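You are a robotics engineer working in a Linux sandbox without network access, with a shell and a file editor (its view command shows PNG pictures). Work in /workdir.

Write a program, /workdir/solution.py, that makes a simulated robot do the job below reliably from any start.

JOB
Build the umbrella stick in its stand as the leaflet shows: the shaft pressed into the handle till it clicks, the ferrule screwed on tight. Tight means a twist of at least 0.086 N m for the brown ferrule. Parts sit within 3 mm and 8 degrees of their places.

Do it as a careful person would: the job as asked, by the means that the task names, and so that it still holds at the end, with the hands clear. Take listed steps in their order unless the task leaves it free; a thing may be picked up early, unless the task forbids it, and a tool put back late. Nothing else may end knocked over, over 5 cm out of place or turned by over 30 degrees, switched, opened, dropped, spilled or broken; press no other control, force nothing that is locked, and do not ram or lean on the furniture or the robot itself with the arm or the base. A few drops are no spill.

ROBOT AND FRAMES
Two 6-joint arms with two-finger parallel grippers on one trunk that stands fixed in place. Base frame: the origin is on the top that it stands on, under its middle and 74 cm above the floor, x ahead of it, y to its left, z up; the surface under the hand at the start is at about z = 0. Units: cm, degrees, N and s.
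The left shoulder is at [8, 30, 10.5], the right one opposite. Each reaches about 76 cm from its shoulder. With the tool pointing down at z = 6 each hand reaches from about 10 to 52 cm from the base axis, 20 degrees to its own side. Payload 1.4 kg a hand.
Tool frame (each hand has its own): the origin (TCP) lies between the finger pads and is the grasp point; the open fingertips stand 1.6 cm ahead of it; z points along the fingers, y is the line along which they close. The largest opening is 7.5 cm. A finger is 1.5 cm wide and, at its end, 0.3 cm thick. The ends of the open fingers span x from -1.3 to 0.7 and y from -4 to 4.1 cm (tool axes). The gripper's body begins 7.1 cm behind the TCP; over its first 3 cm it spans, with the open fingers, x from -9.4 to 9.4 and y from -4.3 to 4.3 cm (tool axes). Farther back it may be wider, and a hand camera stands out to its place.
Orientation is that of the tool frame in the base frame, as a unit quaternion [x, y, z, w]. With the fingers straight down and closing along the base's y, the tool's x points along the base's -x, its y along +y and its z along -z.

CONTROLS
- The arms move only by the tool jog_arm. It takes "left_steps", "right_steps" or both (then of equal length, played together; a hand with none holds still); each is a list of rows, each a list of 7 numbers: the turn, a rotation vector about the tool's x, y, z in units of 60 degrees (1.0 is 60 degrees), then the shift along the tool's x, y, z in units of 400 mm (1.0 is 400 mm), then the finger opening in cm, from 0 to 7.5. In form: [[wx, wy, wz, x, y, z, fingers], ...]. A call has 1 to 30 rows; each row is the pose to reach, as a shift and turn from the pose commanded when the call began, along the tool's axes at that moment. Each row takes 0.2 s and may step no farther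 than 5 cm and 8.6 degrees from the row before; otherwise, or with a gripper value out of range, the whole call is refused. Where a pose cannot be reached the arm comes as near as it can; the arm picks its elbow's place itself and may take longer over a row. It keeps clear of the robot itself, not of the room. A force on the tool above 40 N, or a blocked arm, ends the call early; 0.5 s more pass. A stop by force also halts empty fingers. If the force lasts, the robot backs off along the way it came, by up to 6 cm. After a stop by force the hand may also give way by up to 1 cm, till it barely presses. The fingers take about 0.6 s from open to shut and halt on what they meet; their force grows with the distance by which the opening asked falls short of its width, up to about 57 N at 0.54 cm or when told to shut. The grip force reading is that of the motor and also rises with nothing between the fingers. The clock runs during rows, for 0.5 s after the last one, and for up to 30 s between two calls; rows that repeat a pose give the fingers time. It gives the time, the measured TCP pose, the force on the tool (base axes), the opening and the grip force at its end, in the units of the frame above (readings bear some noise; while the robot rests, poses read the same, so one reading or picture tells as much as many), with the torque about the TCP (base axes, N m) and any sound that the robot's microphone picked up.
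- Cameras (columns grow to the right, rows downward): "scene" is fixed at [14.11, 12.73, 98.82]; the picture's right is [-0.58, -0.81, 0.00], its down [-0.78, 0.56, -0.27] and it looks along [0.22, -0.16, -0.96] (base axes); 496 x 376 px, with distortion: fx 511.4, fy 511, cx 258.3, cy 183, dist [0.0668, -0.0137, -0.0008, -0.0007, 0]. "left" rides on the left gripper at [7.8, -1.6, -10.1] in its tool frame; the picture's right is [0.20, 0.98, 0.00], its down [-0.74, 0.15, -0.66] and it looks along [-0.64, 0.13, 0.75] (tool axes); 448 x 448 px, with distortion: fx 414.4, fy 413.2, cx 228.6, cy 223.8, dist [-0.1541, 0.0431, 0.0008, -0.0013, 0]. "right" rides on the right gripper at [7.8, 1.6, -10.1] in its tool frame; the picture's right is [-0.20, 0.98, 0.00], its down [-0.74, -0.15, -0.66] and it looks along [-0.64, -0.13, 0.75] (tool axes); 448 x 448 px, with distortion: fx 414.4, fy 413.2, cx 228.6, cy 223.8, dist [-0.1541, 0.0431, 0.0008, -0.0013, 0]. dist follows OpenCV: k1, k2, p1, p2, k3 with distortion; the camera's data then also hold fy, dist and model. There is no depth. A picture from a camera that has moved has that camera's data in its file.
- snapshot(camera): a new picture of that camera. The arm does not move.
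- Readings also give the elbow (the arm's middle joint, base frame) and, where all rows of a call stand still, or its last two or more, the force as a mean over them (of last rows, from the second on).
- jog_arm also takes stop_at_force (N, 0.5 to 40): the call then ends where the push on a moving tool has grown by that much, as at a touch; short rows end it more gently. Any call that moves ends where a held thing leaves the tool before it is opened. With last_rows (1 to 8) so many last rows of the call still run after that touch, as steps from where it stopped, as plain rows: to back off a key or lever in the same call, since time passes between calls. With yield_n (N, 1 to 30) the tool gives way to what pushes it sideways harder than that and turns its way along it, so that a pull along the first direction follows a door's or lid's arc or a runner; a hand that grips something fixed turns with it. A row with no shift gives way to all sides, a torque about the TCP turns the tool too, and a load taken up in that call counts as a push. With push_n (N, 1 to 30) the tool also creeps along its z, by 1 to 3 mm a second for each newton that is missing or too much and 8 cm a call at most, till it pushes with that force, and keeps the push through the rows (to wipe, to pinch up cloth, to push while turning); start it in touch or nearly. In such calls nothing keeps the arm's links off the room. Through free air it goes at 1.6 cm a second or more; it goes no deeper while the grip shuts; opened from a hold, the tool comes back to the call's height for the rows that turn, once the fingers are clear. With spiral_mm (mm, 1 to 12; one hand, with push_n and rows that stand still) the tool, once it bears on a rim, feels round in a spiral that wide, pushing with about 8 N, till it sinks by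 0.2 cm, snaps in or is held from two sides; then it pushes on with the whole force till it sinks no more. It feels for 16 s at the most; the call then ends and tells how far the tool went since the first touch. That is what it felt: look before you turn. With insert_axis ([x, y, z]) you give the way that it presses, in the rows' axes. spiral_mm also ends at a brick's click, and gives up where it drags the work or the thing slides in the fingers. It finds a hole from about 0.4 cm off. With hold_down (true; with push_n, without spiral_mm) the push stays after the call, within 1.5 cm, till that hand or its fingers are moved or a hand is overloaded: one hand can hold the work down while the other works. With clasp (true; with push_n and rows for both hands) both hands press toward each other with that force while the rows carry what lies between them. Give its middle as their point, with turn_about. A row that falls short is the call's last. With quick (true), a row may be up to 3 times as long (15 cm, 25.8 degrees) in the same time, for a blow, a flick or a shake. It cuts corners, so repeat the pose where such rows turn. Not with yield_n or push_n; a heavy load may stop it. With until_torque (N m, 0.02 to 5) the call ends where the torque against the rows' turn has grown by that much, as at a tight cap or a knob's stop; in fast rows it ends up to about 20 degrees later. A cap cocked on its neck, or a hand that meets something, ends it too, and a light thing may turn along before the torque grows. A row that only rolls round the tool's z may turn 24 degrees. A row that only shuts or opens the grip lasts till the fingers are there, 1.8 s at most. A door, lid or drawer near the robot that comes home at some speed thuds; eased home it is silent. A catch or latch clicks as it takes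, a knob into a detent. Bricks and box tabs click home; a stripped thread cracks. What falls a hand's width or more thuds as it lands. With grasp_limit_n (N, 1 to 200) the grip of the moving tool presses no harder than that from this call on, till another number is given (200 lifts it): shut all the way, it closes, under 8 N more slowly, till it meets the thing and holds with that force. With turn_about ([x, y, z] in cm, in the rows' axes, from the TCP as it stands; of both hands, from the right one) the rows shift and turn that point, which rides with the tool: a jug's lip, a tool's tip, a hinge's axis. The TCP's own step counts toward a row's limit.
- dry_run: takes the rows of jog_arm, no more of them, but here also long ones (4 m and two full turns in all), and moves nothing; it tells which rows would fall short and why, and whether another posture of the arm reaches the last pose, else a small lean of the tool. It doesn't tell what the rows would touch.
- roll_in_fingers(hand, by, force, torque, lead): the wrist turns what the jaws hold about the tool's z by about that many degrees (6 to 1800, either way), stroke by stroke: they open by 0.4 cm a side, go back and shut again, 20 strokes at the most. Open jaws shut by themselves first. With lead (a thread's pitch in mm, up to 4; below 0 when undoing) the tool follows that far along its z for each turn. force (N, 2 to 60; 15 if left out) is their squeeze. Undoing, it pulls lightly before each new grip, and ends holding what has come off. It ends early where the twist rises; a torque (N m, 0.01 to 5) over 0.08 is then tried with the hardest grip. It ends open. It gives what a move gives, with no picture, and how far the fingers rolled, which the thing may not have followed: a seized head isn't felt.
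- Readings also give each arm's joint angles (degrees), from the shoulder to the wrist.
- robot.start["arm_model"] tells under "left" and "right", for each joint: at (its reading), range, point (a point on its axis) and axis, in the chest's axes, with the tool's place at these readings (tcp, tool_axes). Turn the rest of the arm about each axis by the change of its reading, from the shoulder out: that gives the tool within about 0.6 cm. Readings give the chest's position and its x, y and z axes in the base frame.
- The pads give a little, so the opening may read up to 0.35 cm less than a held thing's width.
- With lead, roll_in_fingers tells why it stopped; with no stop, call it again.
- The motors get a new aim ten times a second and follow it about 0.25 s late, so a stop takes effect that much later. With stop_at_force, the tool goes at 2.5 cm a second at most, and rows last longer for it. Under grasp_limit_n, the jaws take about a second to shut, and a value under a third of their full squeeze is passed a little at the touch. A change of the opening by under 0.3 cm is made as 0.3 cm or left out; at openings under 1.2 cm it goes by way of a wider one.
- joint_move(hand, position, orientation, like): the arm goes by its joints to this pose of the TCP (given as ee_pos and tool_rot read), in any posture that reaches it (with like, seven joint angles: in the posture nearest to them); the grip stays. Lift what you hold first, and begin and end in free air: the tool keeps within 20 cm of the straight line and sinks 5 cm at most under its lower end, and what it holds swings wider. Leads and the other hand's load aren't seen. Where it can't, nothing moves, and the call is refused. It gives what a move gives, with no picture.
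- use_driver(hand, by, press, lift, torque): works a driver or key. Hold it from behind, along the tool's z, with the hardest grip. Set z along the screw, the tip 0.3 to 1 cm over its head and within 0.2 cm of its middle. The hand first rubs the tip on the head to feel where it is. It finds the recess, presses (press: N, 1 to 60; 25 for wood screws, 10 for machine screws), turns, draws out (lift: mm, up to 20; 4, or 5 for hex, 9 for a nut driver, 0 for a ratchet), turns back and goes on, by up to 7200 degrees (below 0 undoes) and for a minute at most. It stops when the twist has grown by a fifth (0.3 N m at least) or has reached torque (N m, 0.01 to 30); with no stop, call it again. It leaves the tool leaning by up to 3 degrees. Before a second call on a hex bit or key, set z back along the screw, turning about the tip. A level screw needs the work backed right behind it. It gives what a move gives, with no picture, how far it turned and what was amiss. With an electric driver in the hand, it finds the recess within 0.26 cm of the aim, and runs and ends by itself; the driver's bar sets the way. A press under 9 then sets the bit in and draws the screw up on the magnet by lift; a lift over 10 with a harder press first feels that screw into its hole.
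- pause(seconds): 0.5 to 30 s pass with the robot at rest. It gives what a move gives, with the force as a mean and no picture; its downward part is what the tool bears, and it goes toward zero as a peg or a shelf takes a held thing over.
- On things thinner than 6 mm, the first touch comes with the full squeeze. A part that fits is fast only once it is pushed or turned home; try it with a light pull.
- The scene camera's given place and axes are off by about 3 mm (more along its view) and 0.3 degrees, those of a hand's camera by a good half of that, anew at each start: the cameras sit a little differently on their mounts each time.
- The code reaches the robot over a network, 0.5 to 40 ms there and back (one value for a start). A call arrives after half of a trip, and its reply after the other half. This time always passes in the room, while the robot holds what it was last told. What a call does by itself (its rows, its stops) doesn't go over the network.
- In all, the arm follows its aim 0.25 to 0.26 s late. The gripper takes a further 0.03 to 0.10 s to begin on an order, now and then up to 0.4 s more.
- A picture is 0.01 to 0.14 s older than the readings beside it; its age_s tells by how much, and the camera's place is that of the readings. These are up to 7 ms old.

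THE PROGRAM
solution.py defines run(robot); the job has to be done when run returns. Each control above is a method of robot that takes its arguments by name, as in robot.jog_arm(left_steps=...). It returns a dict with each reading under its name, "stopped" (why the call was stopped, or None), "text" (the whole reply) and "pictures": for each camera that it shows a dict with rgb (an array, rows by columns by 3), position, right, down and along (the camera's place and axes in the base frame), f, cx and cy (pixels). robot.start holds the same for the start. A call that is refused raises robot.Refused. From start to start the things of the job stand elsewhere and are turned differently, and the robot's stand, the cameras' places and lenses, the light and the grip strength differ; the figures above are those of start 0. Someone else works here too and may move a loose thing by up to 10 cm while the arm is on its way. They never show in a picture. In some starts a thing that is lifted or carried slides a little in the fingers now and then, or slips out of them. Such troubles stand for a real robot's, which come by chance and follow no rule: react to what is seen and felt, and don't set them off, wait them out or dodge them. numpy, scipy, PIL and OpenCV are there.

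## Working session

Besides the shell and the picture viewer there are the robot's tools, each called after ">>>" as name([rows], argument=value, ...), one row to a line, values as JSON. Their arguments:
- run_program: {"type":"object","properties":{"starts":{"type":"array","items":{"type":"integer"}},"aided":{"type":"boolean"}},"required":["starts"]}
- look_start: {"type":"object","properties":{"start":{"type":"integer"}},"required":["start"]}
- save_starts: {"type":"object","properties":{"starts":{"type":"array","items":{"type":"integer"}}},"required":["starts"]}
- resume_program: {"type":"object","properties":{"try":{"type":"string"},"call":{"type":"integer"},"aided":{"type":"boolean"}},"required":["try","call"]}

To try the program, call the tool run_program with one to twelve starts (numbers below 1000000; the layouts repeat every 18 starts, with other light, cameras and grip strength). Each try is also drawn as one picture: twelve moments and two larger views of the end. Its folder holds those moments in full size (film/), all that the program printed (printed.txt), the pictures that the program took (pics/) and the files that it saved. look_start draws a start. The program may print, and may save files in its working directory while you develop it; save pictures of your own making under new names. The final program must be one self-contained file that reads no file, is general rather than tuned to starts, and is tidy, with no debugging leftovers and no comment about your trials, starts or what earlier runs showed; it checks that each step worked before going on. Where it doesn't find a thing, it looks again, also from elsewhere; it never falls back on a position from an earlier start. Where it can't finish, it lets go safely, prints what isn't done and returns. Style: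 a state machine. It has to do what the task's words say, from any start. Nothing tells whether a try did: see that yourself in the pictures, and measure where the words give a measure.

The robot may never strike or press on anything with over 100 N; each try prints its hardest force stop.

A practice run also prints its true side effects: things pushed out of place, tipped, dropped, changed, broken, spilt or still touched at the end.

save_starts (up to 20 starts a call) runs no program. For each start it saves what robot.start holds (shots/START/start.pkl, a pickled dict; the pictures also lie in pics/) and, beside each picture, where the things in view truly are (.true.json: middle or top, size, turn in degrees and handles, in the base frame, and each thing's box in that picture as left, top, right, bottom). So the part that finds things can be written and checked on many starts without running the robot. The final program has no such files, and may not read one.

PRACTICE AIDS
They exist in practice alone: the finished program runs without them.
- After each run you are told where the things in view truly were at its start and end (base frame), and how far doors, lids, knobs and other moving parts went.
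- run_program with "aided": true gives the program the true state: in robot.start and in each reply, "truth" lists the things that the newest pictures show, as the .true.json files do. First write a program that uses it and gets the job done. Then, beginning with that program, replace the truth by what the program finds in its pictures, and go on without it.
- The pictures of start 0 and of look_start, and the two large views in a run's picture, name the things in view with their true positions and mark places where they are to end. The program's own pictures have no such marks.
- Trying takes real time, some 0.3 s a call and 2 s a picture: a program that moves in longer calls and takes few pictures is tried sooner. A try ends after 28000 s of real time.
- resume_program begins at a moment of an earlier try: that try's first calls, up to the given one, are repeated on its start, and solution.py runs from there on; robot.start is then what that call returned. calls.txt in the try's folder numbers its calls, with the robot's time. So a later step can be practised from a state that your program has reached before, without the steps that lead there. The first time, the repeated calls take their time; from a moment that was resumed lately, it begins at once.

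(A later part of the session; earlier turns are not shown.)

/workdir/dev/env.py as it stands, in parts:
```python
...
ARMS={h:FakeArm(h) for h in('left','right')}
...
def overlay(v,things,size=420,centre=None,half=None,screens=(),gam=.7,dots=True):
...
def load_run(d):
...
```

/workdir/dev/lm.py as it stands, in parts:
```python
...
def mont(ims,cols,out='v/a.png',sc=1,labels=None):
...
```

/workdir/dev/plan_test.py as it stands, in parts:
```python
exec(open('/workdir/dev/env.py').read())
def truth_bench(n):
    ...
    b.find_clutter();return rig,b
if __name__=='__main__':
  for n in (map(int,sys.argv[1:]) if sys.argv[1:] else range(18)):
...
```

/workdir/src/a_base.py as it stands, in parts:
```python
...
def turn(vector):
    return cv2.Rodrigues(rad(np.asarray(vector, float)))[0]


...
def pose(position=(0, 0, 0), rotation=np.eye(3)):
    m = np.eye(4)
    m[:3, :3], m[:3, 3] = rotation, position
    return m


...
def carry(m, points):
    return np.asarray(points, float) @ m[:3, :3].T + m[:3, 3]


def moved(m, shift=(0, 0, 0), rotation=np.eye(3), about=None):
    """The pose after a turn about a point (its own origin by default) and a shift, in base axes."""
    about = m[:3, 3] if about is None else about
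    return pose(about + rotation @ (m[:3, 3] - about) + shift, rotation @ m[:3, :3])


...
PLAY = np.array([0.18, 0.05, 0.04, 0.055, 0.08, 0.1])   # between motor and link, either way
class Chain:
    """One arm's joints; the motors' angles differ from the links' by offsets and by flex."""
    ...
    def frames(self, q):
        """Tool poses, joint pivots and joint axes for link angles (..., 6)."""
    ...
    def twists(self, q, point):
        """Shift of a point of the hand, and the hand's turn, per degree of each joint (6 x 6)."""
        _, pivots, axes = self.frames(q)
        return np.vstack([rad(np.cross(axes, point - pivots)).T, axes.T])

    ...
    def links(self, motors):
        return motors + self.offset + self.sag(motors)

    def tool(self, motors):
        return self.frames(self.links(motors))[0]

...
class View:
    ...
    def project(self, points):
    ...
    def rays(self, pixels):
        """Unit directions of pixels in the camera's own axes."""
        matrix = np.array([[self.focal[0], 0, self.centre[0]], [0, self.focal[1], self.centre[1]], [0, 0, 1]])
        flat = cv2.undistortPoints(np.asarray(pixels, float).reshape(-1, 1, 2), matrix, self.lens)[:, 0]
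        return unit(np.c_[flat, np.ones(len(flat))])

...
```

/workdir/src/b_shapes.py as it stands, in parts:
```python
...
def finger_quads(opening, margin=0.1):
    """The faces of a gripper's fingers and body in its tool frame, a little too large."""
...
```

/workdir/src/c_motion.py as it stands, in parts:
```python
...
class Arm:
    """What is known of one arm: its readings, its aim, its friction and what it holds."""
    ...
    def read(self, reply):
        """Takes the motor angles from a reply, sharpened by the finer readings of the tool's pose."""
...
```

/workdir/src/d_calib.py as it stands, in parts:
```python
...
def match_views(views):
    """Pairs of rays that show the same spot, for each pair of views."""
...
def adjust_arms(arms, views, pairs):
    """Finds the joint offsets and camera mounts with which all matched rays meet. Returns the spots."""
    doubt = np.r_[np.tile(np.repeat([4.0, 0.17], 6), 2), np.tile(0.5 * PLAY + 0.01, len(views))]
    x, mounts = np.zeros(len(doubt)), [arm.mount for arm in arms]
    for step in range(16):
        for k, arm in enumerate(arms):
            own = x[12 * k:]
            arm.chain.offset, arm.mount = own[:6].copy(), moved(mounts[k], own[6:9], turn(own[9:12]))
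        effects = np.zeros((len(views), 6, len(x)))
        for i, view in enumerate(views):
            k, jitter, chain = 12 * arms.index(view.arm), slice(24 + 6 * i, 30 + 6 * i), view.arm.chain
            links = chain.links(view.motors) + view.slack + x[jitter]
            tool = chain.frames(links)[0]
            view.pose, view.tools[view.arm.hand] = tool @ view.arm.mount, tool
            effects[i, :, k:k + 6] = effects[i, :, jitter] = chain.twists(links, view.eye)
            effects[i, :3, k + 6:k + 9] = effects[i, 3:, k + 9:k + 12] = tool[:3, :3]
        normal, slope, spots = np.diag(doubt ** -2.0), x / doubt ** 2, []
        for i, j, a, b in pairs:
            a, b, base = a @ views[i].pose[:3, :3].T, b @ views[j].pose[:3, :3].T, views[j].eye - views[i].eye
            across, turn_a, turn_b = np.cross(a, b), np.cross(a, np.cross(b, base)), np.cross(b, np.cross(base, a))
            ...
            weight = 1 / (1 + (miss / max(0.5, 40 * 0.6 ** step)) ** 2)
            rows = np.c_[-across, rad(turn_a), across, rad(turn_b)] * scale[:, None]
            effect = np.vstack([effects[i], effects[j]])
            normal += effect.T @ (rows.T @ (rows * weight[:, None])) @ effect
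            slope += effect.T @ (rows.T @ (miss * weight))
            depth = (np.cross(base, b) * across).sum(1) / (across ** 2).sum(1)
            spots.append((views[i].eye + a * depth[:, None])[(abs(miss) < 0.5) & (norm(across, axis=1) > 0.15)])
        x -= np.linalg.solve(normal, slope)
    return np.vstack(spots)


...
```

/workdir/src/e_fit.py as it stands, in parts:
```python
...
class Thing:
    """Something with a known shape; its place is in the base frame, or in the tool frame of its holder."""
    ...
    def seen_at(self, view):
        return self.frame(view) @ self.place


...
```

```bash
cd /workdir; grep -v "verify\|hints" runs/012_start2/log.txt | cut -c1-420; echo; grep -v "verify\|hints" runs/012_start6/log.txt | cut -c1-420
```

```text
[0 0s] == WAKE None
[7 16s] fixture stand 0.84 [34.25  4.53  0.  ]
[7 16s] fixture board 1 0.45 [ 34.27 -10.35   0.  ]
[7 16s] fixture board 2 0.4 [26.31 18.57  0.  ]
[7 16s] == CALIBRATE None
[52 98s] calibrated 22 7762 [array([ 0.78,  0.99, -1.55, -0.49,  0.23,  0.45]), array([-1.18,  0.32, -0.46,  1.25, -0.52, -2.52])] [-0.41 -1.    0.  ] [array([35.02,  4.01]), array([ 34.87, -11.  ]), array([27.18, 18.21])]
[52 98s] holder [0.28 0.11 0.1  0.1 ]
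[52 98s] holder [34.01 20.35  0.9 ] 2 0.29 [-0.07  0.13  0.  ] [-0.07  0.07  0.  ]
[61 128s] == NEXT None
[61 128s] == PICK handle
[61 128s] grasp right True lean 38 world 37 az 29 room 3.09 open 4.7 [43.58 12.98 -0.22]
[63 134s] glance 0 0.77 [-0.05  0.02 -0.  ] [ 0.22 -0.5  -0.13] [([43.3, 13.5, 2.8], 0, -150.0)]
[65 136s] glance 1 0.53 [0.29 0.03 0.01] [ 0.18 -0.31  1.87] [([43.3, 13.5, 2.8], 0, -150.0)]
[69 142s] gripped 2.96 21.7
[71 146s] lifted 2 2.96 0.65 [-0.03  0.06 -0.21] [-0.29  0.22 -0.16] [([43.4, 13.3, 7.4], 0, -149.0)]
[71 146s] == SEAT handle
[77 160s] measure 3 held [ 0.12  0.02 -0.17] [ 0.93 -0.4   0.55] target [-0.12  0.14 -0.03] [0.71 0.8  0.73 0.8 ] rel [ 0.07 -0.32  4.26] tilt 0.2 [([35.1, 4.1, 7.0], 0, -91.0)]
[77 160s] settle 0 6.2
[85 166s] measure 4 held [-0.02 -0.01  0.02] [-0.11 -0.06 -0.14] target [-0.02 -0.02 -0.01] [0.69 0.78 0.75 0.8 ] rel [0.04 0.12 3.55] tilt 0.1 [([35.0, 4.6, 6.3], 0, -90.0)]
[85 166s] settle 0 1.1
[86 168s] sank 0.59 of 0.9 [-1.6 -1.   1.2]
[89 172s] measure 5 held [ 0.11  0.02 -0.1 ] [-0.58  0.38 -1.02] target [ 0.   -0.13  0.05] [0.71 0.77 0.66 0.78] rel [-0.04 -0.01  0.84] tilt 0.5 [([35.0, 4.5, 3.6], 0, -90.0)]
[91 176s] == CHECK handle
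[93 176s] check 36 [([35.0, 4.5, 3.6], 0, -90.0)]
[93 176s] == NEXT handle
[93 176s] == PICK shaft
[93 176s] grasp right True lean 57 world 57 az 60 room 2.30 open 2.5 [33.94 20.42  0.9 ]
[96 187s] glance 6 0.51 [-0.32 -0.53  0.01] [-2.51  1.54 -1.34] [([33.9, 20.9, 9.7], 0, -96.0)]
[98 189s] glance 7 0.49 [-0.16 -0.19 -0.01] [ 0.15 -0.18 -1.48] [([33.9, 20.9, 9.7], 0, -96.0)]
[102 195s] gripped 0.0 42.1
[102 195s] TROUBLE the fingers did not close on it
[102 195s] == RECOVER shaft

[0 0s] == WAKE None
[7 16s] fixture stand 0.87 [34.51 -0.68  0.  ]
[7 16s] fixture board 1 0.48 [37.54 15.89 -0.  ]
[7 16s] fixture board 2 0.35 [ 30.89 -18.38  -0.  ]
[7 16s] == CALIBRATE None
[52 99s] calibrated 22 8118 [array([-1.53,  0.28, -0.21,  1.08,  0.51, -0.64]), array([ 2.07, -0.  , -0.47, -2.83,  1.42,  0.24])] [ 0.37 -0.52  0.  ] [array([35.3,  0.3]), array([37.48, 16.82]), array([ 32.12, -17.38])]
[52 99s] holder [0.35 0.12 0.11 0.1 ]
[52 99s] holder [44.08 19.59  0.9 ] 2 0.38 [0.   0.   0.07] [ 0.07 -0.07  0.  ]
[67 144s] == NEXT None
[67 144s] == PICK handle
[67 144s] grasp left True lean 38 world 39 az -11 room 3.30 open 4.7 [42.44  0.   -0.24]
[70 156s] glance 0 0.84 [-0.2  -0.01  0.03] [-0.12  0.4   0.44] [([41.8, -1.0, 2.8], 0, 168.0)]
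[72 159s] glance 1 0.78 [0.06 0.02 0.05] [0.35 0.09 0.52] [([41.8, -1.0, 2.8], 0, 168.0)]
[78 166s] settle 5 1.6
[80 168s] gripped 2.96 20.9
[82 171s] lifted 2 2.96 0.65 [-0.1  -0.03 -0.14] [0.11 0.16 0.02] [([41.6, -0.8, 7.1], 1, 168.0)]
[82 171s] == SEAT handle
[88 187s] measure 3 held [ 0.04 -0.01 -0.28] [-0.82 -2.6   0.47] target [-0.1   0.01  0.11] [0.6  0.75 0.62 0.73] rel [0.16 0.17 4.06] tilt 2.4 [([35.1, -0.2, 6.7], 0, 90.0)]
[88 187s] settle 0 3.9
[94 192s] measure 4 held [ 0.1  -0.04 -0.12] [-0.64  1.76 -1.68] target [-0.    0.07 -0.02] [0.48 0.74 0.71 0.73] rel [0.01 0.09 3.53] tilt 1.0 [([35.0, -0.5, 6.2], 2, 90.0)]
[94 192s] settle 0 1.8
[97 194s] measure 5 held [-0.   -0.03  0.06] [2.19 0.75 1.91] target [-0.03 -0.03 -0.02] [0.49 0.76 0.66 0.71] rel [ 0.04 -0.04  3.55] tilt 1.4 [([35.1, -0.6, 6.2], 2, 88.0)]
[97 194s] settle 0 1.4
[101 196s] measure 6 held [-0.03  0.05  0.2 ] [-0.36 -0.24 -0.25] target [-0.02 -0.21 -0.06] [0.64 0.69 0.71 0.69] rel [0.08 0.01 3.44] tilt 1.1 [([35.1, -0.5, 6.2], 1, 90.0)]
[102 198s] sank 0.84 of 0.9 [-3.7  1.8 -0.3]
[105 203s] measure 7 held [ 0.14 -0.08 -0.12] [1.16 0.62 0.68] target [0.02 0.15 0.11] [0.8  0.78 0.56 0.71] rel [-0.02  0.04  0.82] tilt 0.7 [([35.0, -0.5, 3.6], 0, 90.0)]
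[107 207s] == CHECK handle
[109 207s] check 43 [([35.0, -0.5, 3.6], 0, 90.0)]
[109 207s] == NEXT handle
[109 207s] == PICK shaft
[109 207s] grasp right True lean 57 world 57 az 48 room 4.04 open 2.5 [44.15 19.53  0.9 ]
[112 217s] glance 8 0.49 [0.29 0.57 0.05] [ 0.18  0.21 -5.27] [([44.3, 18.5, 9.7], 0, -94.0)]
[114 220s] glance 9 0.61 [0.64 0.19 0.01] [-0.82 -0.99 -0.61] [([44.3, 18.5, 9.7], 0, -94.0)]
[121 230s] gripped 0.65 52.6
[123 233s] lifted 10 0.65 0.69 [ 0.66  0.06 -1.36] [-0.36  9.04  1.32] [([44.4, 18.7, 13.3], 3, -95.0)]
[123 233s] == PRESS shaft
[128 244s] measure 11 held [ 0.05 -0.05  0.35] [ 0.47 -3.48 -0.37] target [0.05 0.09 0.05] [0.79 0.84 0.27 0.47] rel [-0.07  0.13  5.79] tilt 2.7 [([34.2, -0.9, 15.4], 7, -90.0)]
[128 244s] settle 0 4.8
[136 251s] measure 12 held [ 0.13 -0.01  0.17] [ 0.3  -2.07 -0.22] target [ 0.18 -0.11 -0.01] [0.75 0.8  0.46 0.48] rel [-0.05  0.18  5.72] tilt 2.6 [([34.4, -0.7, 15.5], 5, -91.0)]
[136 251s] settle 0 6.2
[148 264s] settle 12 5.2
[150 264s] measure 13 held [ 0.06  0.01 -0.03] [ 0.24 -0.31  0.02] target [-0.24  0.06 -0.02] [0.74 0.54 0.5  0.5 ] rel [ 0.32 -0.2   5.89] tilt 0.5 [([35.1, -0.9, 15.8], 3, -92.0)]
[150 264s] settle 0 12.3
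[159 271s] measure 14 held [0.05 0.   0.06] [ 0.36 -1.77 -0.01] target [ 0.1  -0.06  0.07] [0.75 0.51 0.64 0.47] rel [-0.05  0.1   5.77] tilt 1.9 [([34.7, -0.6, 15.7], 2, -91.0)]
[159 271s] settle 0 3.7
[166 278s] measure 15 held [-0.2  -0.01 -0.1 ] [ 0.24 -0.29  0.06] target [-0.12  0.05 -0.08] [0.79 0.83 0.68 0.49] rel [ 0.18 -0.    6.23] tilt 0.4 [([35.1, -0.5, 16.0], 1, -91.0)]
[166 278s] settle 0 4.8
[176 287s] settle 10 0.6
[178 287s] measure 16 held [0.14 0.   0.06] [0.25 0.   0.15] target [ 0.12 -0.13 -0.01] [0.7  0.77 0.67 0.47] rel [-0.08  0.15  5.78] tilt 0.2 [([34.9, -0.3, 15.7], 0, -91.0)]
[178 287s] settle 0 5.6
[190 298s] settle 12 2.2
[191 300s] sank 1.07 of 0.9 [-1.3 -0.6  1.8]
[193 300s] measure 17 held [-0.34 -0.02 -0.07] [0.24 0.11 0.06] target [-0.05  0.18  0.04] [0.81 0.66 0.68 0.48] rel [ 0.02 -0.04  5.15] tilt 2.2 [([35.2, -0.5, 14.7], 1, -91.0)]
[196 306s] measure 18 held [-0.12 -0.01 -0.04] [ 0.14 -0.02  0.04] target [ 0.09  0.11 -0.01] [0.78 0.78 0.65 0.46] rel [0.02 0.03 3.25] tilt 1.1 [([35.1, -0.5, 12.7], 1, -91.0)]
[197 310s] pushed [36.82  1.88  4.03] [-6.9 -5.8 12.3]
[200 311s] measure 19 held [ 0.13 -0.12 -0.27] [ 0.68  0.59 -0.68] target [0.17 0.11 0.21] [0.67 0.51 0.32 0.2 ] rel [1.21 0.85 3.08] tilt 7.0 [([36.5, 0.8, 12.7], 11, -91.0)]
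[201 316s] pushed [39.36  4.27  3.  ] [-20.7 -19.   18.4]
[204 317s] measure 20 held [-0.26 -0.08  0.15] [ 0.27 -1.72 -0.41] target [0.18 0.12 0.18] [0.   0.36 0.16 0.11] rel [4.36 3.2  2.77] tilt 21.5 [([37.5, 1.9, 12.6], 20, -89.0)]
[206 321s] == CHECK shaft
[208 321s] check 68 [([36.5, 0.9, 13.1], 11, -83.0)]
[208 321s] == NEXT shaft
[208 321s] == PICK cup
[208 321s] grasp left True lean 38 world 38 az -35 room 1.58 open 5.5 [48.23  4.52 -0.01]
[208 321s] TROUBLE there is no free way for the arm
[208 321s] == RECOVER cup
```

View /workdir/runs/012_start6/film.png

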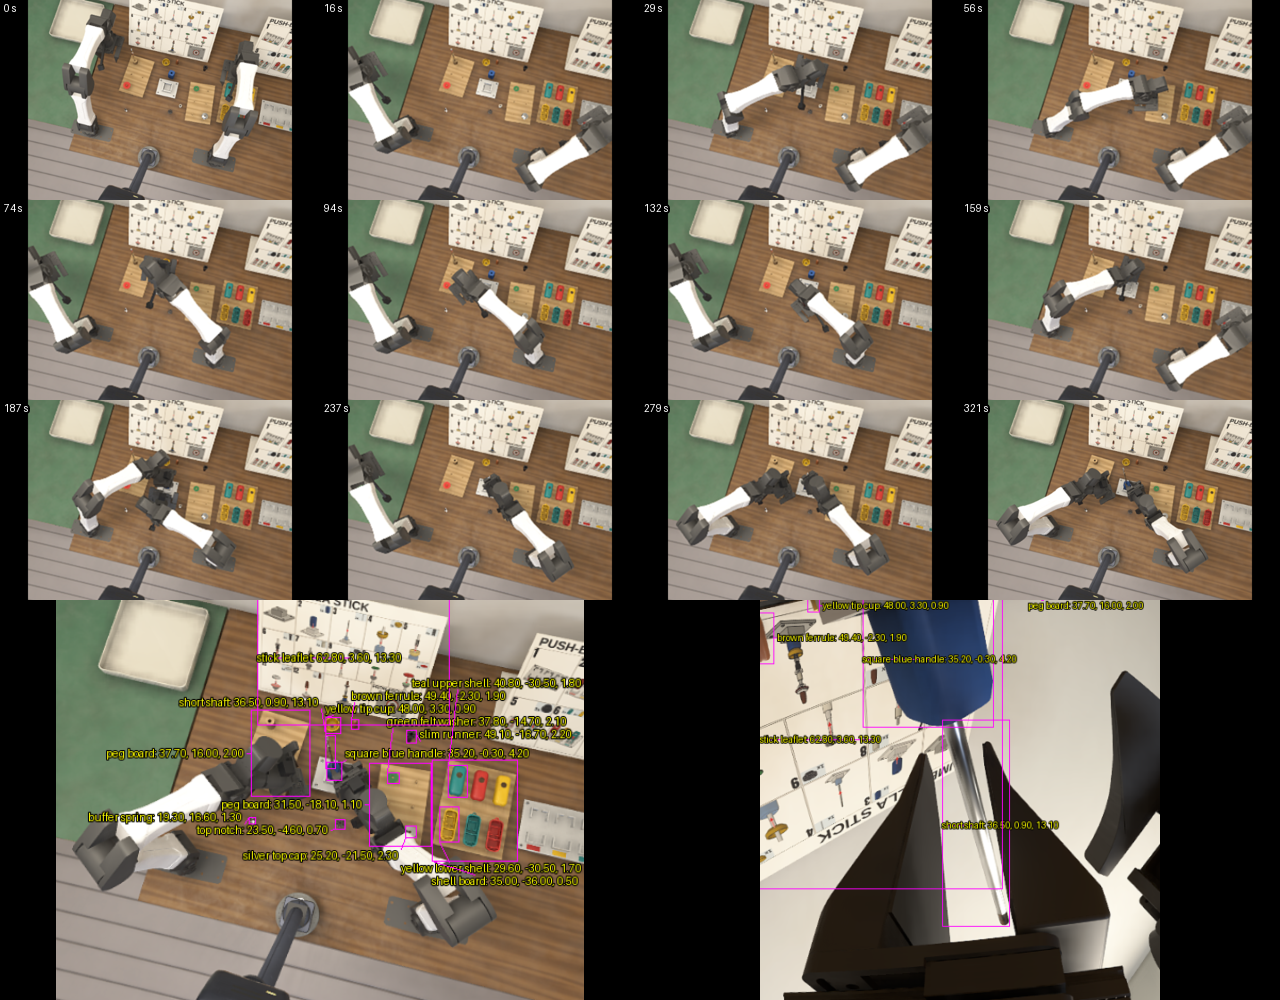

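```bash
cd /workdir && cat dev/lm.py && cat > dev/fits.py <<'EOF'
"""fits.py RUN i j k ... [-n] : overlays of recorded fits"""
exec(open('/workdir/dev/env.py').read())
def fit_views(V,X,i):
    label,vs,ts=X['fits'][i];out=[]
    for k,p,tools in vs:
        v=V[k];v.pose=p.copy();v.tools={h:t.copy() for h,t in tools.items()};v.tint=v.rec['tint'];out.append(v)
    return label,out,[Thing(n,p.copy(),ARMS.get(h)) for n,p,h in ts]
if __name__=='__main__':
    a=sys.argv[1:];dots='-n' not in a;full='-f' in a
    half=float(a[a.index('-h')+1]) if '-h' in a else None
    if half: i=a.index('-h');a=a[:i]+a[i+2:]
    a=[x for x in a if x[0]!='-'];s,V,X=load_run(a[0]);ims=[];L=[]
    for i in map(int,a[1:]):
        label,vs,ts=fit_views(V,X,i)
        for v in vs:
            c=v.eye+20*v.pose[:3,2] if full else (ts[0].seen_at(v)[:3,3] if half else None)
            ims.append(overlay(v,ts,420,c,224 if full else half,dots=dots));L.append(f'{i} {label} {v.hand} v{v.index}')
    mont(ims,4,1,L)
EOF
python3 dev/fits.py 012_start2 6 7 -f && cp v/a.png v/b.png && python3 dev/fits.py 012_start6 8 9 10 11 16 -f
```

```text
import pickle,cv2,numpy as np
def load(d): return pickle.load(open(d+'/log.pkl','rb'))
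def up(p): return np.ascontiguousarray(p['rgb'][::-1,::-1,::-1])
def mont(ims,cols,out='v/a.png',sc=1,labels=None):
    ims=[cv2.resize(i,None,fx=sc,fy=sc,interpolation=cv2.INTER_CUBIC if sc>1 else cv2.INTER_AREA) if sc!=1 else i.copy() for i in ims]
    if labels is not None:
        for i,l in zip(ims,labels): cv2.putText(i,str(l),(3,14),0,0.45,(0,0,0),3);cv2.putText(i,str(l),(3,14),0,0.45,(0,255,255),1)
    h=max(i.shape[0] for i in ims);w=max(i.shape[1] for i in ims)
    ims=[cv2.copyMakeBorder(i,0,h-i.shape[0],0,w-i.shape[1],0) for i in ims]
    while len(ims)%cols: ims.append(np.zeros_like(ims[0]))
    cv2.imwrite(out,np.vstack([np.hstack(ims[i:i+cols]) for i in range(0,len(ims),cols)]))Traceback (most recent call last):
  File "/workdir/dev/fits.py", line 18, in <module>
    mont(ims,4,1,L)
    ~~~~^^^^^^^^^^^
  File "/workdir/dev/lm.py", line 5, in mont
    ims=[cv2.resize(i,None,fx=sc,fy=sc,interpolation=cv2.INTER_CUBIC if sc>1 else cv2.INTER_AREA) if sc!=1 else i.copy() for i in ims]
                                                                        ^^^^
TypeError: '>' not supported between instances of 'list' and 'int'
```

View /workdir/v/a.png

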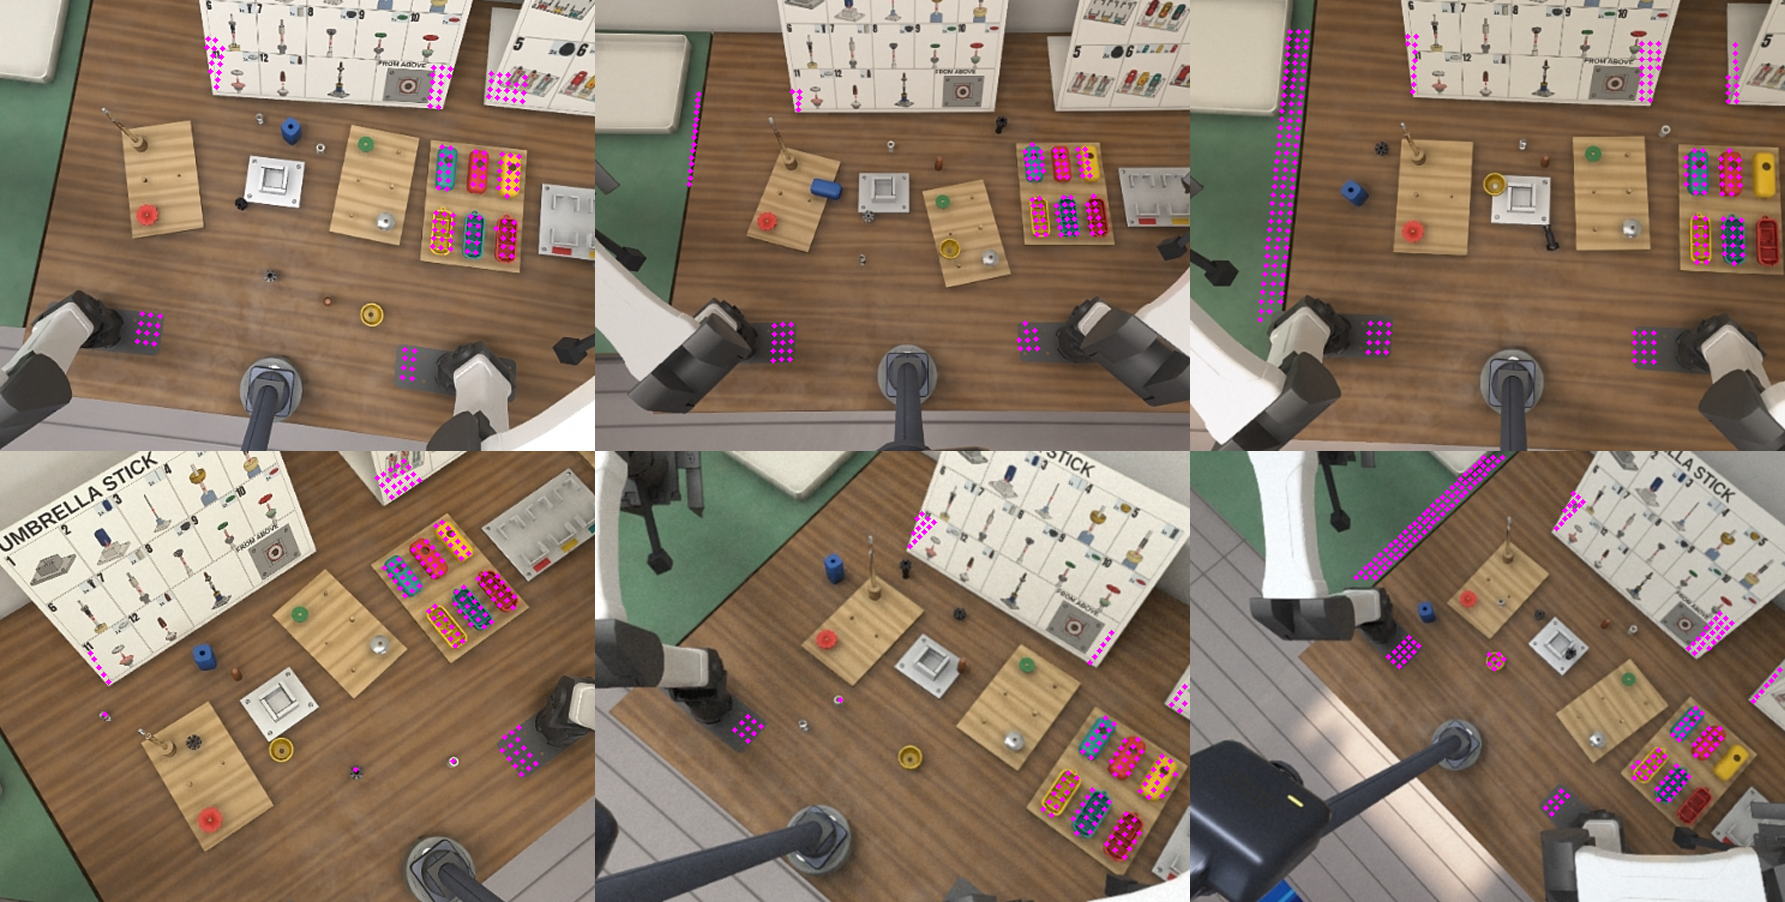

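View /workdir/v/b.png

```text
The path /workdir/v/b.png does not exist. Please provide a valid path.
```

```bash
cd /workdir && sed -i 's/mont(ims,4,1,L)/mont(ims,4,labels=L)/' dev/fits.py && python3 dev/fits.py 012_start2 6 7 -f && cp v/a.png v/b.png && python3 dev/fits.py 012_start6 8 9 10 11 16 -f
```

```text
(no output)
```

View /workdir/v/a.png

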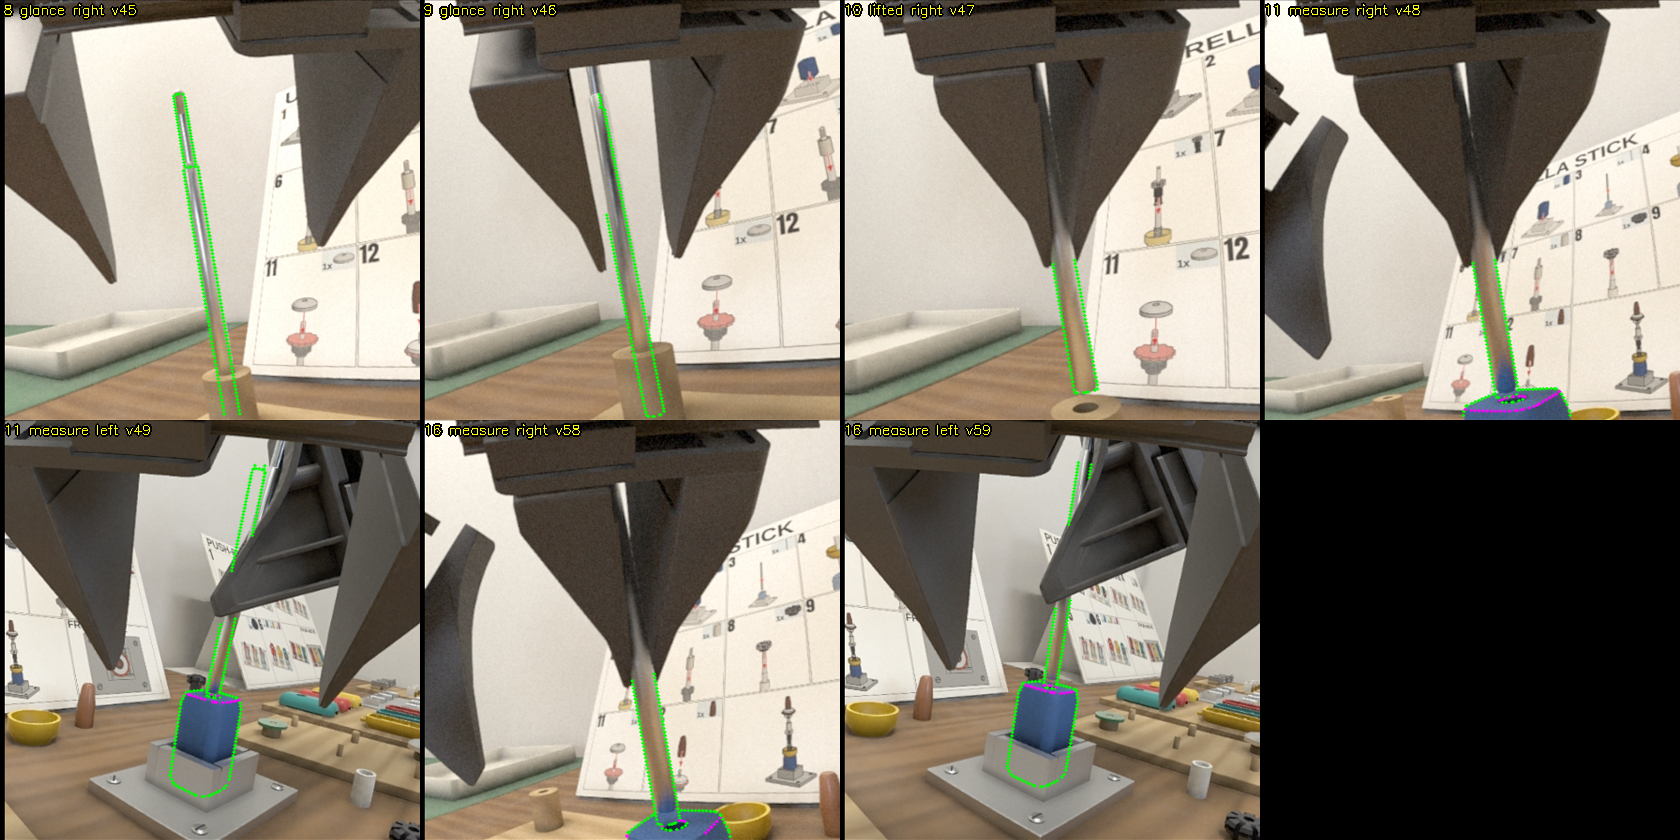

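```bash
cd /workdir && cat > dev/stiff.py <<'EOF'
exec(open('/workdir/dev/env.py').read())
D=[]
for d in sys.argv[1:]:
    s,V,X=load_run(d);S=dict(X['states'])
    for call,(hand,aim,opt) in X['aims'].items():
        if opt.get('push_n') or call not in S: continue
        q,f,t,_,_=S[call][hand];c=Chain(hand,s);tool=c.frames(q)[0];J=c.twists(q,tool[:3,3])
        tau=(J[:3].T@f)*0.01*180/np.pi+J[3:].T@t
        D.append(np.r_[aim-q,tau])
D=np.array(D);print(len(D))
for j in range(6):
    A=np.c_[D[:,j],np.ones(len(D))];k=np.linalg.lstsq(A,D[:,6+j],rcond=None)[0];r=D[:,6+j]-A@k
    print(j,'Nm/deg %.3f bias %.2f resid %.3f range'%(k[0],k[1],r.std()),D[:,j].min().round(2),D[:,j].max().round(2),'Nm/rad %.1f'%(k[0]*57.3))
EOF
python3 dev/stiff.py 012_start2 012_start6
cat > dev/slack.py <<'EOF'
exec(open('/workdir/dev/fits.py').read().split("if __name__")[0])
s,V,X=load_run(sys.argv[1]);hand=sys.argv[2];U=[v for v in V if v.hand==hand and sys.argv[3] in v.tag]
sift=cv2.SIFT_create(1500,contrastThreshold=.02,enable_precise_upscale=True)
def feats(v):
    mask=np.full((448,448),255,np.uint8)
    for q in v.project(carry(v.tools[hand],finger_quads(round(v.opening,1),.6)[:40])): cv2.fillConvexPoly(mask,q.astype(np.int32),0)
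    mask[-75:]=0;k,d=sift.detectAndCompute(cv2.cvtColor(v.rgb,cv2.COLOR_RGB2GRAY),mask);return np.array([p.pt for p in k]),d
F=[feats(v) for v in U];ch=Chain(hand,s);ch.offset=U[0].arms[hand]['offset']
for i in range(1,len(U)):
    a,b=U[i-1],U[i];m=np.array([(x.queryIdx,x.trainIdx) for x,y in cv2.BFMatcher().knnMatch(F[i-1][1],F[i][1],k=2) if x.distance<.7*y.distance])
    pa,pb=F[i-1][0][m[:,0]],F[i][0][m[:,1]];r=a.rays(pa)@a.pose[:3,:3].T
    n=np.array([-.866,0,.5]);t=((np.array([54,0,0])-a.eye)@n)/(r@n);P=a.eye+r*t[:,None];ok=P[:,2]>1;P,pb=P[ok],pb[ok]
    e=pb-b.project(P);J=ch.twists(ch.links(b.motors),b.eye);A=[]
    for j in(0,1):
        p0=b.pose;b.pose=moved(p0,J[:3,j]*.1,turn(J[3:,j]*.1));A.append(((b.project(P)-(pb-e))/.1).ravel());b.pose=p0
    A=np.array(A).T;w=np.ones(len(A));e=e.ravel()
    for _ in range(10): x=np.linalg.lstsq(A*w[:,None],e*w,rcond=None)[0];w=1/np.sqrt(1+((e-A@x)/.4)**2)
    print(b.index,len(P),'dq',b.motors-a.motors,'slack',a.slack[0].round(2),b.slack[0].round(2),'extra j1 %.2f j2 %.2f'%tuple(x),'true dslack1 %.2f'%(x[0]+b.slack[0]-a.slack[0]),'res %.2f'%np.median(abs(e-A@x)))
EOF
python3 dev/slack.py 012_start6 right PRESS; python3 dev/slack.py 012_start6 left SEAT
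```

```text
192
0 Nm/deg -0.502 bias -0.02 resid 0.319 range -1.08 0.49 Nm/rad -28.8
1 Nm/deg 0.188 bias 0.05 resid 0.558 range -1.86 1.51 Nm/rad 10.8
2 Nm/deg -1.246 bias 0.03 resid 0.519 range -1.72 1.76 Nm/rad -71.4
3 Nm/deg 0.447 bias 0.18 resid 0.637 range -2.18 1.44 Nm/rad 25.6
4 Nm/deg 0.004 bias -0.00 resid 0.126 range -1.13 1.09 Nm/rad 0.3
5 Nm/deg -0.098 bias 0.00 resid 0.073 range -0.98 1.03 Nm/rad -5.6
50 254 dq [ 0.09  0.91 -3.1   4.39  0.42  0.69] slack 0.16 -0.18 extra j1 0.25 j2 -0.02 true dslack1 -0.09 res 0.24
52 209 dq [-0.95  0.94 -3.22  4.52 -0.42  0.39] slack -0.18 0.12 extra j1 -0.25 j2 -0.08 true dslack1 0.06 res 0.20
54 181 dq [ 0.53  0.1  -0.45  0.98 -0.18 -0.1 ] slack 0.12 -0.01 extra j1 0.17 j2 0.12 true dslack1 0.04 res 0.24
56 190 dq [-0.48  0.91 -2.6   3.22 -0.2   0.21] slack -0.01 0.18 extra j1 -0.16 j2 -0.16 true dslack1 0.03 res 0.23
58 182 dq [ 0.48  0.28  0.1   0.02 -0.07 -0.01] slack 0.18 -0.18 extra j1 0.25 j2 -0.01 true dslack1 -0.11 res 0.17
60 158 dq [-0.35  1.37  0.    0.09  0.37 -0.09] slack -0.18 0.15 extra j1 -0.39 j2 0.09 true dslack1 -0.05 res 0.29
62 116 dq [-0.3   1.18  5.6  -8.89 -0.91  0.68] slack 0.15 0.18 extra j1 0.11 j2 0.08 true dslack1 0.13 res 0.26
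64 119 dq [ -0.01   1.83   3.58 -11.71  -0.1    0.12] slack 0.18 0.13 extra j1 0.02 j2 0.02 true dslack1 -0.02 res 0.34
66 90 dq [  0.09   9.17   5.67 -27.51  -0.19  -0.53] slack 0.13 0.04 extra j1 0.15 j2 0.13 true dslack1 0.05 res 0.25
35 45 dq [ 0.52  1.55 -1.45  1.09  1.17  0.5 ] slack -0.17 0.13 extra j1 0.02 j2 -0.04 true dslack1 0.33 res 499.47
37 43 dq [ 0.02  0.01  0.   -0.01 -0.5  -1.52] slack 0.13 0.11 extra j1 0.01 j2 -0.03 true dslack1 -0.02 res 512.82
39 43 dq [-0.28 -0.7   1.29 -1.6  -0.08  2.31] slack 0.11 0.17 extra j1 -0.11 j2 -0.02 true dslack1 -0.04 res 558.42
41 13 dq [ 0.31  0.74  5.29 -6.9  -0.11 -0.39] slack 0.17 -0.13 extra j1 0.07 j2 -0.31 true dslack1 -0.23 res 3.19
```

```bash
cd /workdir && cat > dev/stiff.py <<'EOF'
exec(open('/workdir/dev/env.py').read())
A=[];W=[];D=[];T=[]
for d in sys.argv[1:]:
    s,V,X=load_run(d);S=dict(X['states'])
    for call,(hand,aim,opt) in X['aims'].items():
        if opt.get('push_n') or call not in S: continue
        q,f,t,_,_=S[call][hand];c=Chain(hand,s);tool=c.frames(q)[0];J=c.twists(q,tool[:3,3]);J[:3]*=.01*180/np.pi
        A.append(-np.linalg.inv(J.T)*(aim-q));W.append(np.r_[f,t]);D.append(aim-q);T.append(J.T@np.r_[f,t])
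A,W,D,T=map(np.array,(A,W,D,T))
for nm,sl in(('force',slice(0,3)),('torque',slice(3,6))):
    a=A[:,sl].reshape(-1,6);w=W[:,sl].ravel();k=np.linalg.lstsq(a,w,rcond=None)[0];print(nm,k,'res',(w-a@k).std(),w.std())
print(np.linalg.lstsq(D,T,rcond=None)[0].T, (T-D@np.linalg.lstsq(D,T,rcond=None)[0]).std(0))
for i in range(100,125): print(D[i],W[i])
EOF
python3 dev/stiff.py 012_start2 012_start6
cat >> dev/slack.py <<'EOF'
for v in U:
    c=max(k for k,a in X['aims'].items() if k<=v.call and a[0]==hand);print(v.index,c,X['aims'][c][1]-v.motors)
EOF
python3 dev/slack.py 012_start6 right PRESS | tail -10
```

```text
force [0.23 0.49 0.36 0.07 0.04 0.15] res 0.935567326930302 2.0551931030742576
torque [-0.04 -0.01  0.    0.04  0.04  0.05] res 0.031244781622895644 0.04589924501029872
[[-0.41 -0.07 -0.05 -0.01 -0.03 -0.15]
 [ 0.06 -0.12 -0.63  0.13 -0.03 -0.14]
 [ 0.06  0.4  -1.04  0.07 -0.07 -0.19]
 [ 0.05  0.46 -0.57  0.02 -0.03 -0.15]
 [ 0.18  0.02  0.02 -0.01 -0.04  0.06]
 [-0.03 -0.01 -0.01 -0.01 -0.03 -0.08]] [0.31 0.33 0.45 0.31 0.11 0.07]
[-0.14 -0.06 -0.21 -0.01 -0.02 -0.11] [-1.3   0.6  -1.3  -0.03 -0.04  0.03]
[-0.14 -0.06 -0.22 -0.01 -0.01 -0.04] [ 0.3   0.7  -0.3  -0.03 -0.05  0.01]
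[-0.14 -0.02 -0.25  0.03  0.02 -0.09] [-0.6  -0.4  -0.8  -0.03 -0.01  0.06]
[-0.25 -0.07 -0.18 -0.08 -0.03 -0.22] [-0.5   0.6  -1.2  -0.03  0.   -0.01]
[-0.19  0.13 -0.26  0.05 -0.01 -0.12] [-1.   -0.1  -0.8  -0.02  0.   -0.01]
[-0.12  0.13 -0.22 -0.01 -0.02 -0.11] [-1.3   1.6   0.4  -0.01 -0.02 -0.03]
[-0.02 -1.7  -0.83  0.25 -0.04 -0.67] [ 0.1  -0.2  -3.7  -0.08 -0.05  0.03]
[-0.47  0.69 -1.02  0.69 -0.91  0.4 ] [-3.4   2.8  -3.1   0.   -0.12 -0.03]
[ 0.21  0.85 -1.19  0.89  0.86  0.54] [-0.3  -4.   -2.7   0.04  0.06  0.06]
[ 0.18  0.81 -1.18  0.7   0.76  0.44] [-0.1  -3.9  -1.2   0.06  0.03  0.04]
[ 0.16  0.52  0.99 -1.05 -0.67 -0.17] [0.3  0.7  1.4  0.11 0.06 0.09]
[ 0.37  0.94 -1.21  0.81  0.43  0.35] [-3.3   2.7  -1.3  -0.09 -0.02 -0.04]
[ 0.06 -0.04 -0.29 -0.11 -0.15 -0.08] [-0.6   1.   -0.7   0.01 -0.03 -0.01]
[ 0.12  0.11 -0.29 -0.11 -0.33 -0.12] [-1.9   0.6  -1.    0.   -0.02  0.05]
[-0.11  0.08 -0.18 -0.02 -0.18 -0.14] [-1.   -0.5  -0.3  -0.01  0.    0.01]
[-0.16  0.06 -0.16 -0.1  -0.79 -0.74] [-2.   -0.3  -0.2   0.05  0.03  0.06]
[-0.56 -1.3   0.78 -1.15 -0.92  0.74] [ 3.4  -2.3   0.7   0.04  0.02 -0.01]
[-0.23 -0.05 -0.01 -0.33 -0.17 -0.17] [ 0.6  -0.1  -0.8   0.    0.06 -0.04]
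[-0.16  1.01 -0.2  -0.06 -0.07 -0.08] [-3.7   1.8  -0.3   0.03 -0.01  0.01]
[ 0.27 -0.85  1.22 -1.5   0.04 -0.72] [ 3.   -1.9   1.2   0.07  0.07  0.03]
[ 0.1  -0.   -0.4   0.15 -0.08 -0.1 ] [ 0.6  -0.6  -0.7   0.06  0.03  0.05]
[-0.15 -1.44  1.14  0.51 -0.4  -0.36] [ 3.5  -2.7   0.3   0.02 -0.04  0.08]
[-0.84 -0.32 -0.89  0.96  0.31  0.47] [-0.6  -0.5  -3.5   0.01 -0.09 -0.04]
[-0.33  1.33 -1.72 -0.39 -0.63 -0.62] [-3.1  -4.3  -0.2  -0.08  0.07 -0.06]
[ 0.31  1.31 -1.31  0.91  0.59  0.55] [-1.6  -4.3  -0.9   0.01 -0.02  0.06]
48 126 [-0.13  0.76  0.92 -1.65 -0.43  0.45]
50 134 [-0.06  0.09 -0.22 -0.28 -0.12  0.02]
52 148 [ 0.11  0.13 -0.31 -0.14  0.05  0.01]
54 157 [ 0.03  0.07 -0.35 -0.17  0.1   0.04]
56 164 [ 0.03  0.09 -0.32 -0.12  0.08  0.02]
58 176 [-0.08  0.09 -0.32 -0.13 -0.02  0.04]
60 191 [-0.06  0.78 -0.28 -0.15 -0.    0.1 ]
62 194 [-0.2   1.25  1.76 -2.18 -0.52  0.58]
64 197 [-0.19 -0.57 -1.82  9.53 -0.42  0.46]
66 201 [-0.14 -9.02 -5.7  27.69  0.22  0.41]
```

```bash
cd /workdir && ls runs && cat > dev/play.py <<'EOF'
exec(open('/workdir/dev/env.py').read())
src=open('/workdir/src/d_calib.py').read()
src=src.replace("np.tile(0.5 * PLAY + 0.01, len(views))]","np.full(6*len(views),0.5)]").replace("+ view.slack + x[jitter]","+ x[jitter]")
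src=src.replace("    return np.vstack(spots)","    return x").replace("np.full(6*len(views),0.5)","np.tile(1.2*PLAY,len(views))")
exec(src)
for d in sys.argv[1:]:
    s,V,X=load_run(d);arms=[Arm(h,s) for h in('left','right')];A={a.hand:a for a in arms}
    C=[v for v in V if v.hand and (v.tag=='cal' or v.tag.startswith('CALIB'))][:22]
    for v in C: v.arm=A[v.hand]
    x=adjust_arms(arms,C,match_views(C));J=x[24:].reshape(-1,6);S=np.array([v.slack/PLAY for v in C])
    for h in A:
        m=np.array([v.hand==h for v in C]);k=[np.polyfit(S[m,j],J[m,j],1) for j in range(6)]
        print(d,h,'play',np.array([a[0] for a in k]),'res',np.array([(J[m,j]-np.polyval(k[j],S[m,j])).std() for j in range(6)]))
        if '012' in d: print(np.c_[S[m,0],J[m,0]].T)
EOF
python3 dev/play.py 012_start2 012_start6 $(ls runs | grep ^011)
```

```text
002_start7
003_start1
004_start1
006_start2
006_start3
006_start6
007_start1
007_start19
007_start37
008_start1
008_start2
009_start1
009_start2
010_start13
010_start14
010_start17
010_start7
011_start0
011_start11
011_start12
011_start13
011_start14
011_start3
011_start4
011_start7
011_start8
012_start2
012_start6
012_start2 left play [ 0.35  0.03 -0.03  0.03  0.02 -0.05] res [0.61 0.1  0.08 0.06 0.12 0.13]
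[[-1.    1.   -1.   -1.    1.    1.   -1.    1.    1.   -1.    1.  ]
 [-0.32 -0.04 -0.45 -0.37 -0.2   0.01 -0.46  0.07  2.15 -0.29 -0.1 ]]
012_start2 right play [ 0.13  0.03 -0.01  0.01  0.03 -0.  ] res [0.1  0.02 0.02 0.02 0.03 0.07]
[[-1.    1.   -1.   -1.    1.    1.   -1.    1.   -1.    1.   -1.  ]
 [-0.25  0.2   0.01 -0.01  0.13  0.13 -0.02  0.13 -0.35  0.12 -0.09]]
012_start6 left play [ 0.13  0.02 -0.01  0.01  0.01  0.02] res [0.1  0.02 0.01 0.01 0.03 0.04]
[[-1.    1.   -1.   -1.    1.    1.   -1.    1.   -1.    1.   -1.  ]
 [-0.26  0.22 -0.02 -0.06  0.21  0.18 -0.08  0.12 -0.31 -0.02  0.  ]]
012_start6 right play [ 0.14  0.01 -0.    0.01  0.02  0.02] res [0.06 0.03 0.02 0.01 0.04 0.05]
[[-1.    1.   -1.   -1.    1.    1.   -1.    1.   -0.09 -1.    1.  ]
 [-0.27  0.09 -0.08 -0.17  0.18  0.11 -0.09  0.1   0.1  -0.15  0.19]]
011_start0 left play [ 0.15  0.03 -0.01  0.01  0.01  0.01] res [0.05 0.02 0.01 0.01 0.04 0.05]
011_start0 right play [ 0.14  0.01 -0.    0.    0.02  0.02] res [0.06 0.02 0.01 0.02 0.03 0.04]
011_start11 left play [ 0.12 -0.    0.   -0.   -0.    0.02] res [0.07 0.02 0.01 0.02 0.04 0.05]
011_start11 right play [ 0.13  0.02 -0.    0.02  0.01  0.01] res [0.06 0.03 0.02 0.02 0.03 0.04]Traceback (most recent call last):
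  File "/workdir/dev/play.py", line 7, in <module>
    s,V,X=load_run(d);arms=[Arm(h,s) for h in('left','right')];A={a.hand:a for a in arms}
          ~~~~~~~~^^^
  File "<string>", line 31, in load_run
FileNotFoundError: [Errno 2] No such file or directory: '/workdir/runs/011_start12/views.pkl'
```

```bash
cd /workdir && ls runs/012_start6 | head -30; sed -n '190,200p' runs/012_start6/calls.txt | cut -c1-200; python3 dev/fits.py 012_start6 16 17 18 -h 50 -n
```

```text
calls.txt
ck_0007_CALIBRATE_None.pkl
ck_0067_NEXT_None.pkl
ck_0067_PICK_handle.pkl
ck_0082_SEAT_handle.pkl
ck_0107_CHECK_handle.pkl
ck_0109_NEXT_handle.pkl
ck_0109_PICK_shaft.pkl
ck_0123_PRESS_shaft.pkl
ck_0206_CHECK_shaft.pkl
ck_0208_NEXT_shaft.pkl
ck_0208_PICK_cup.pkl
ck_0208_RECOVER_cup.pkl
film
film.png
log.txt
pics
printed.txt
solution.py
views.pkl
190 298.4 s jog_arm
191 300.1 s jog_arm
192 300.1 s snapshot
193 300.2 s snapshot
194 305.6 s jog_arm
195 305.6 s snapshot
196 305.7 s snapshot
197 310.3 s jog_arm
198 311.1 s joint_move
199 311.1 s snapshot
200 311.2 s snapshot
```

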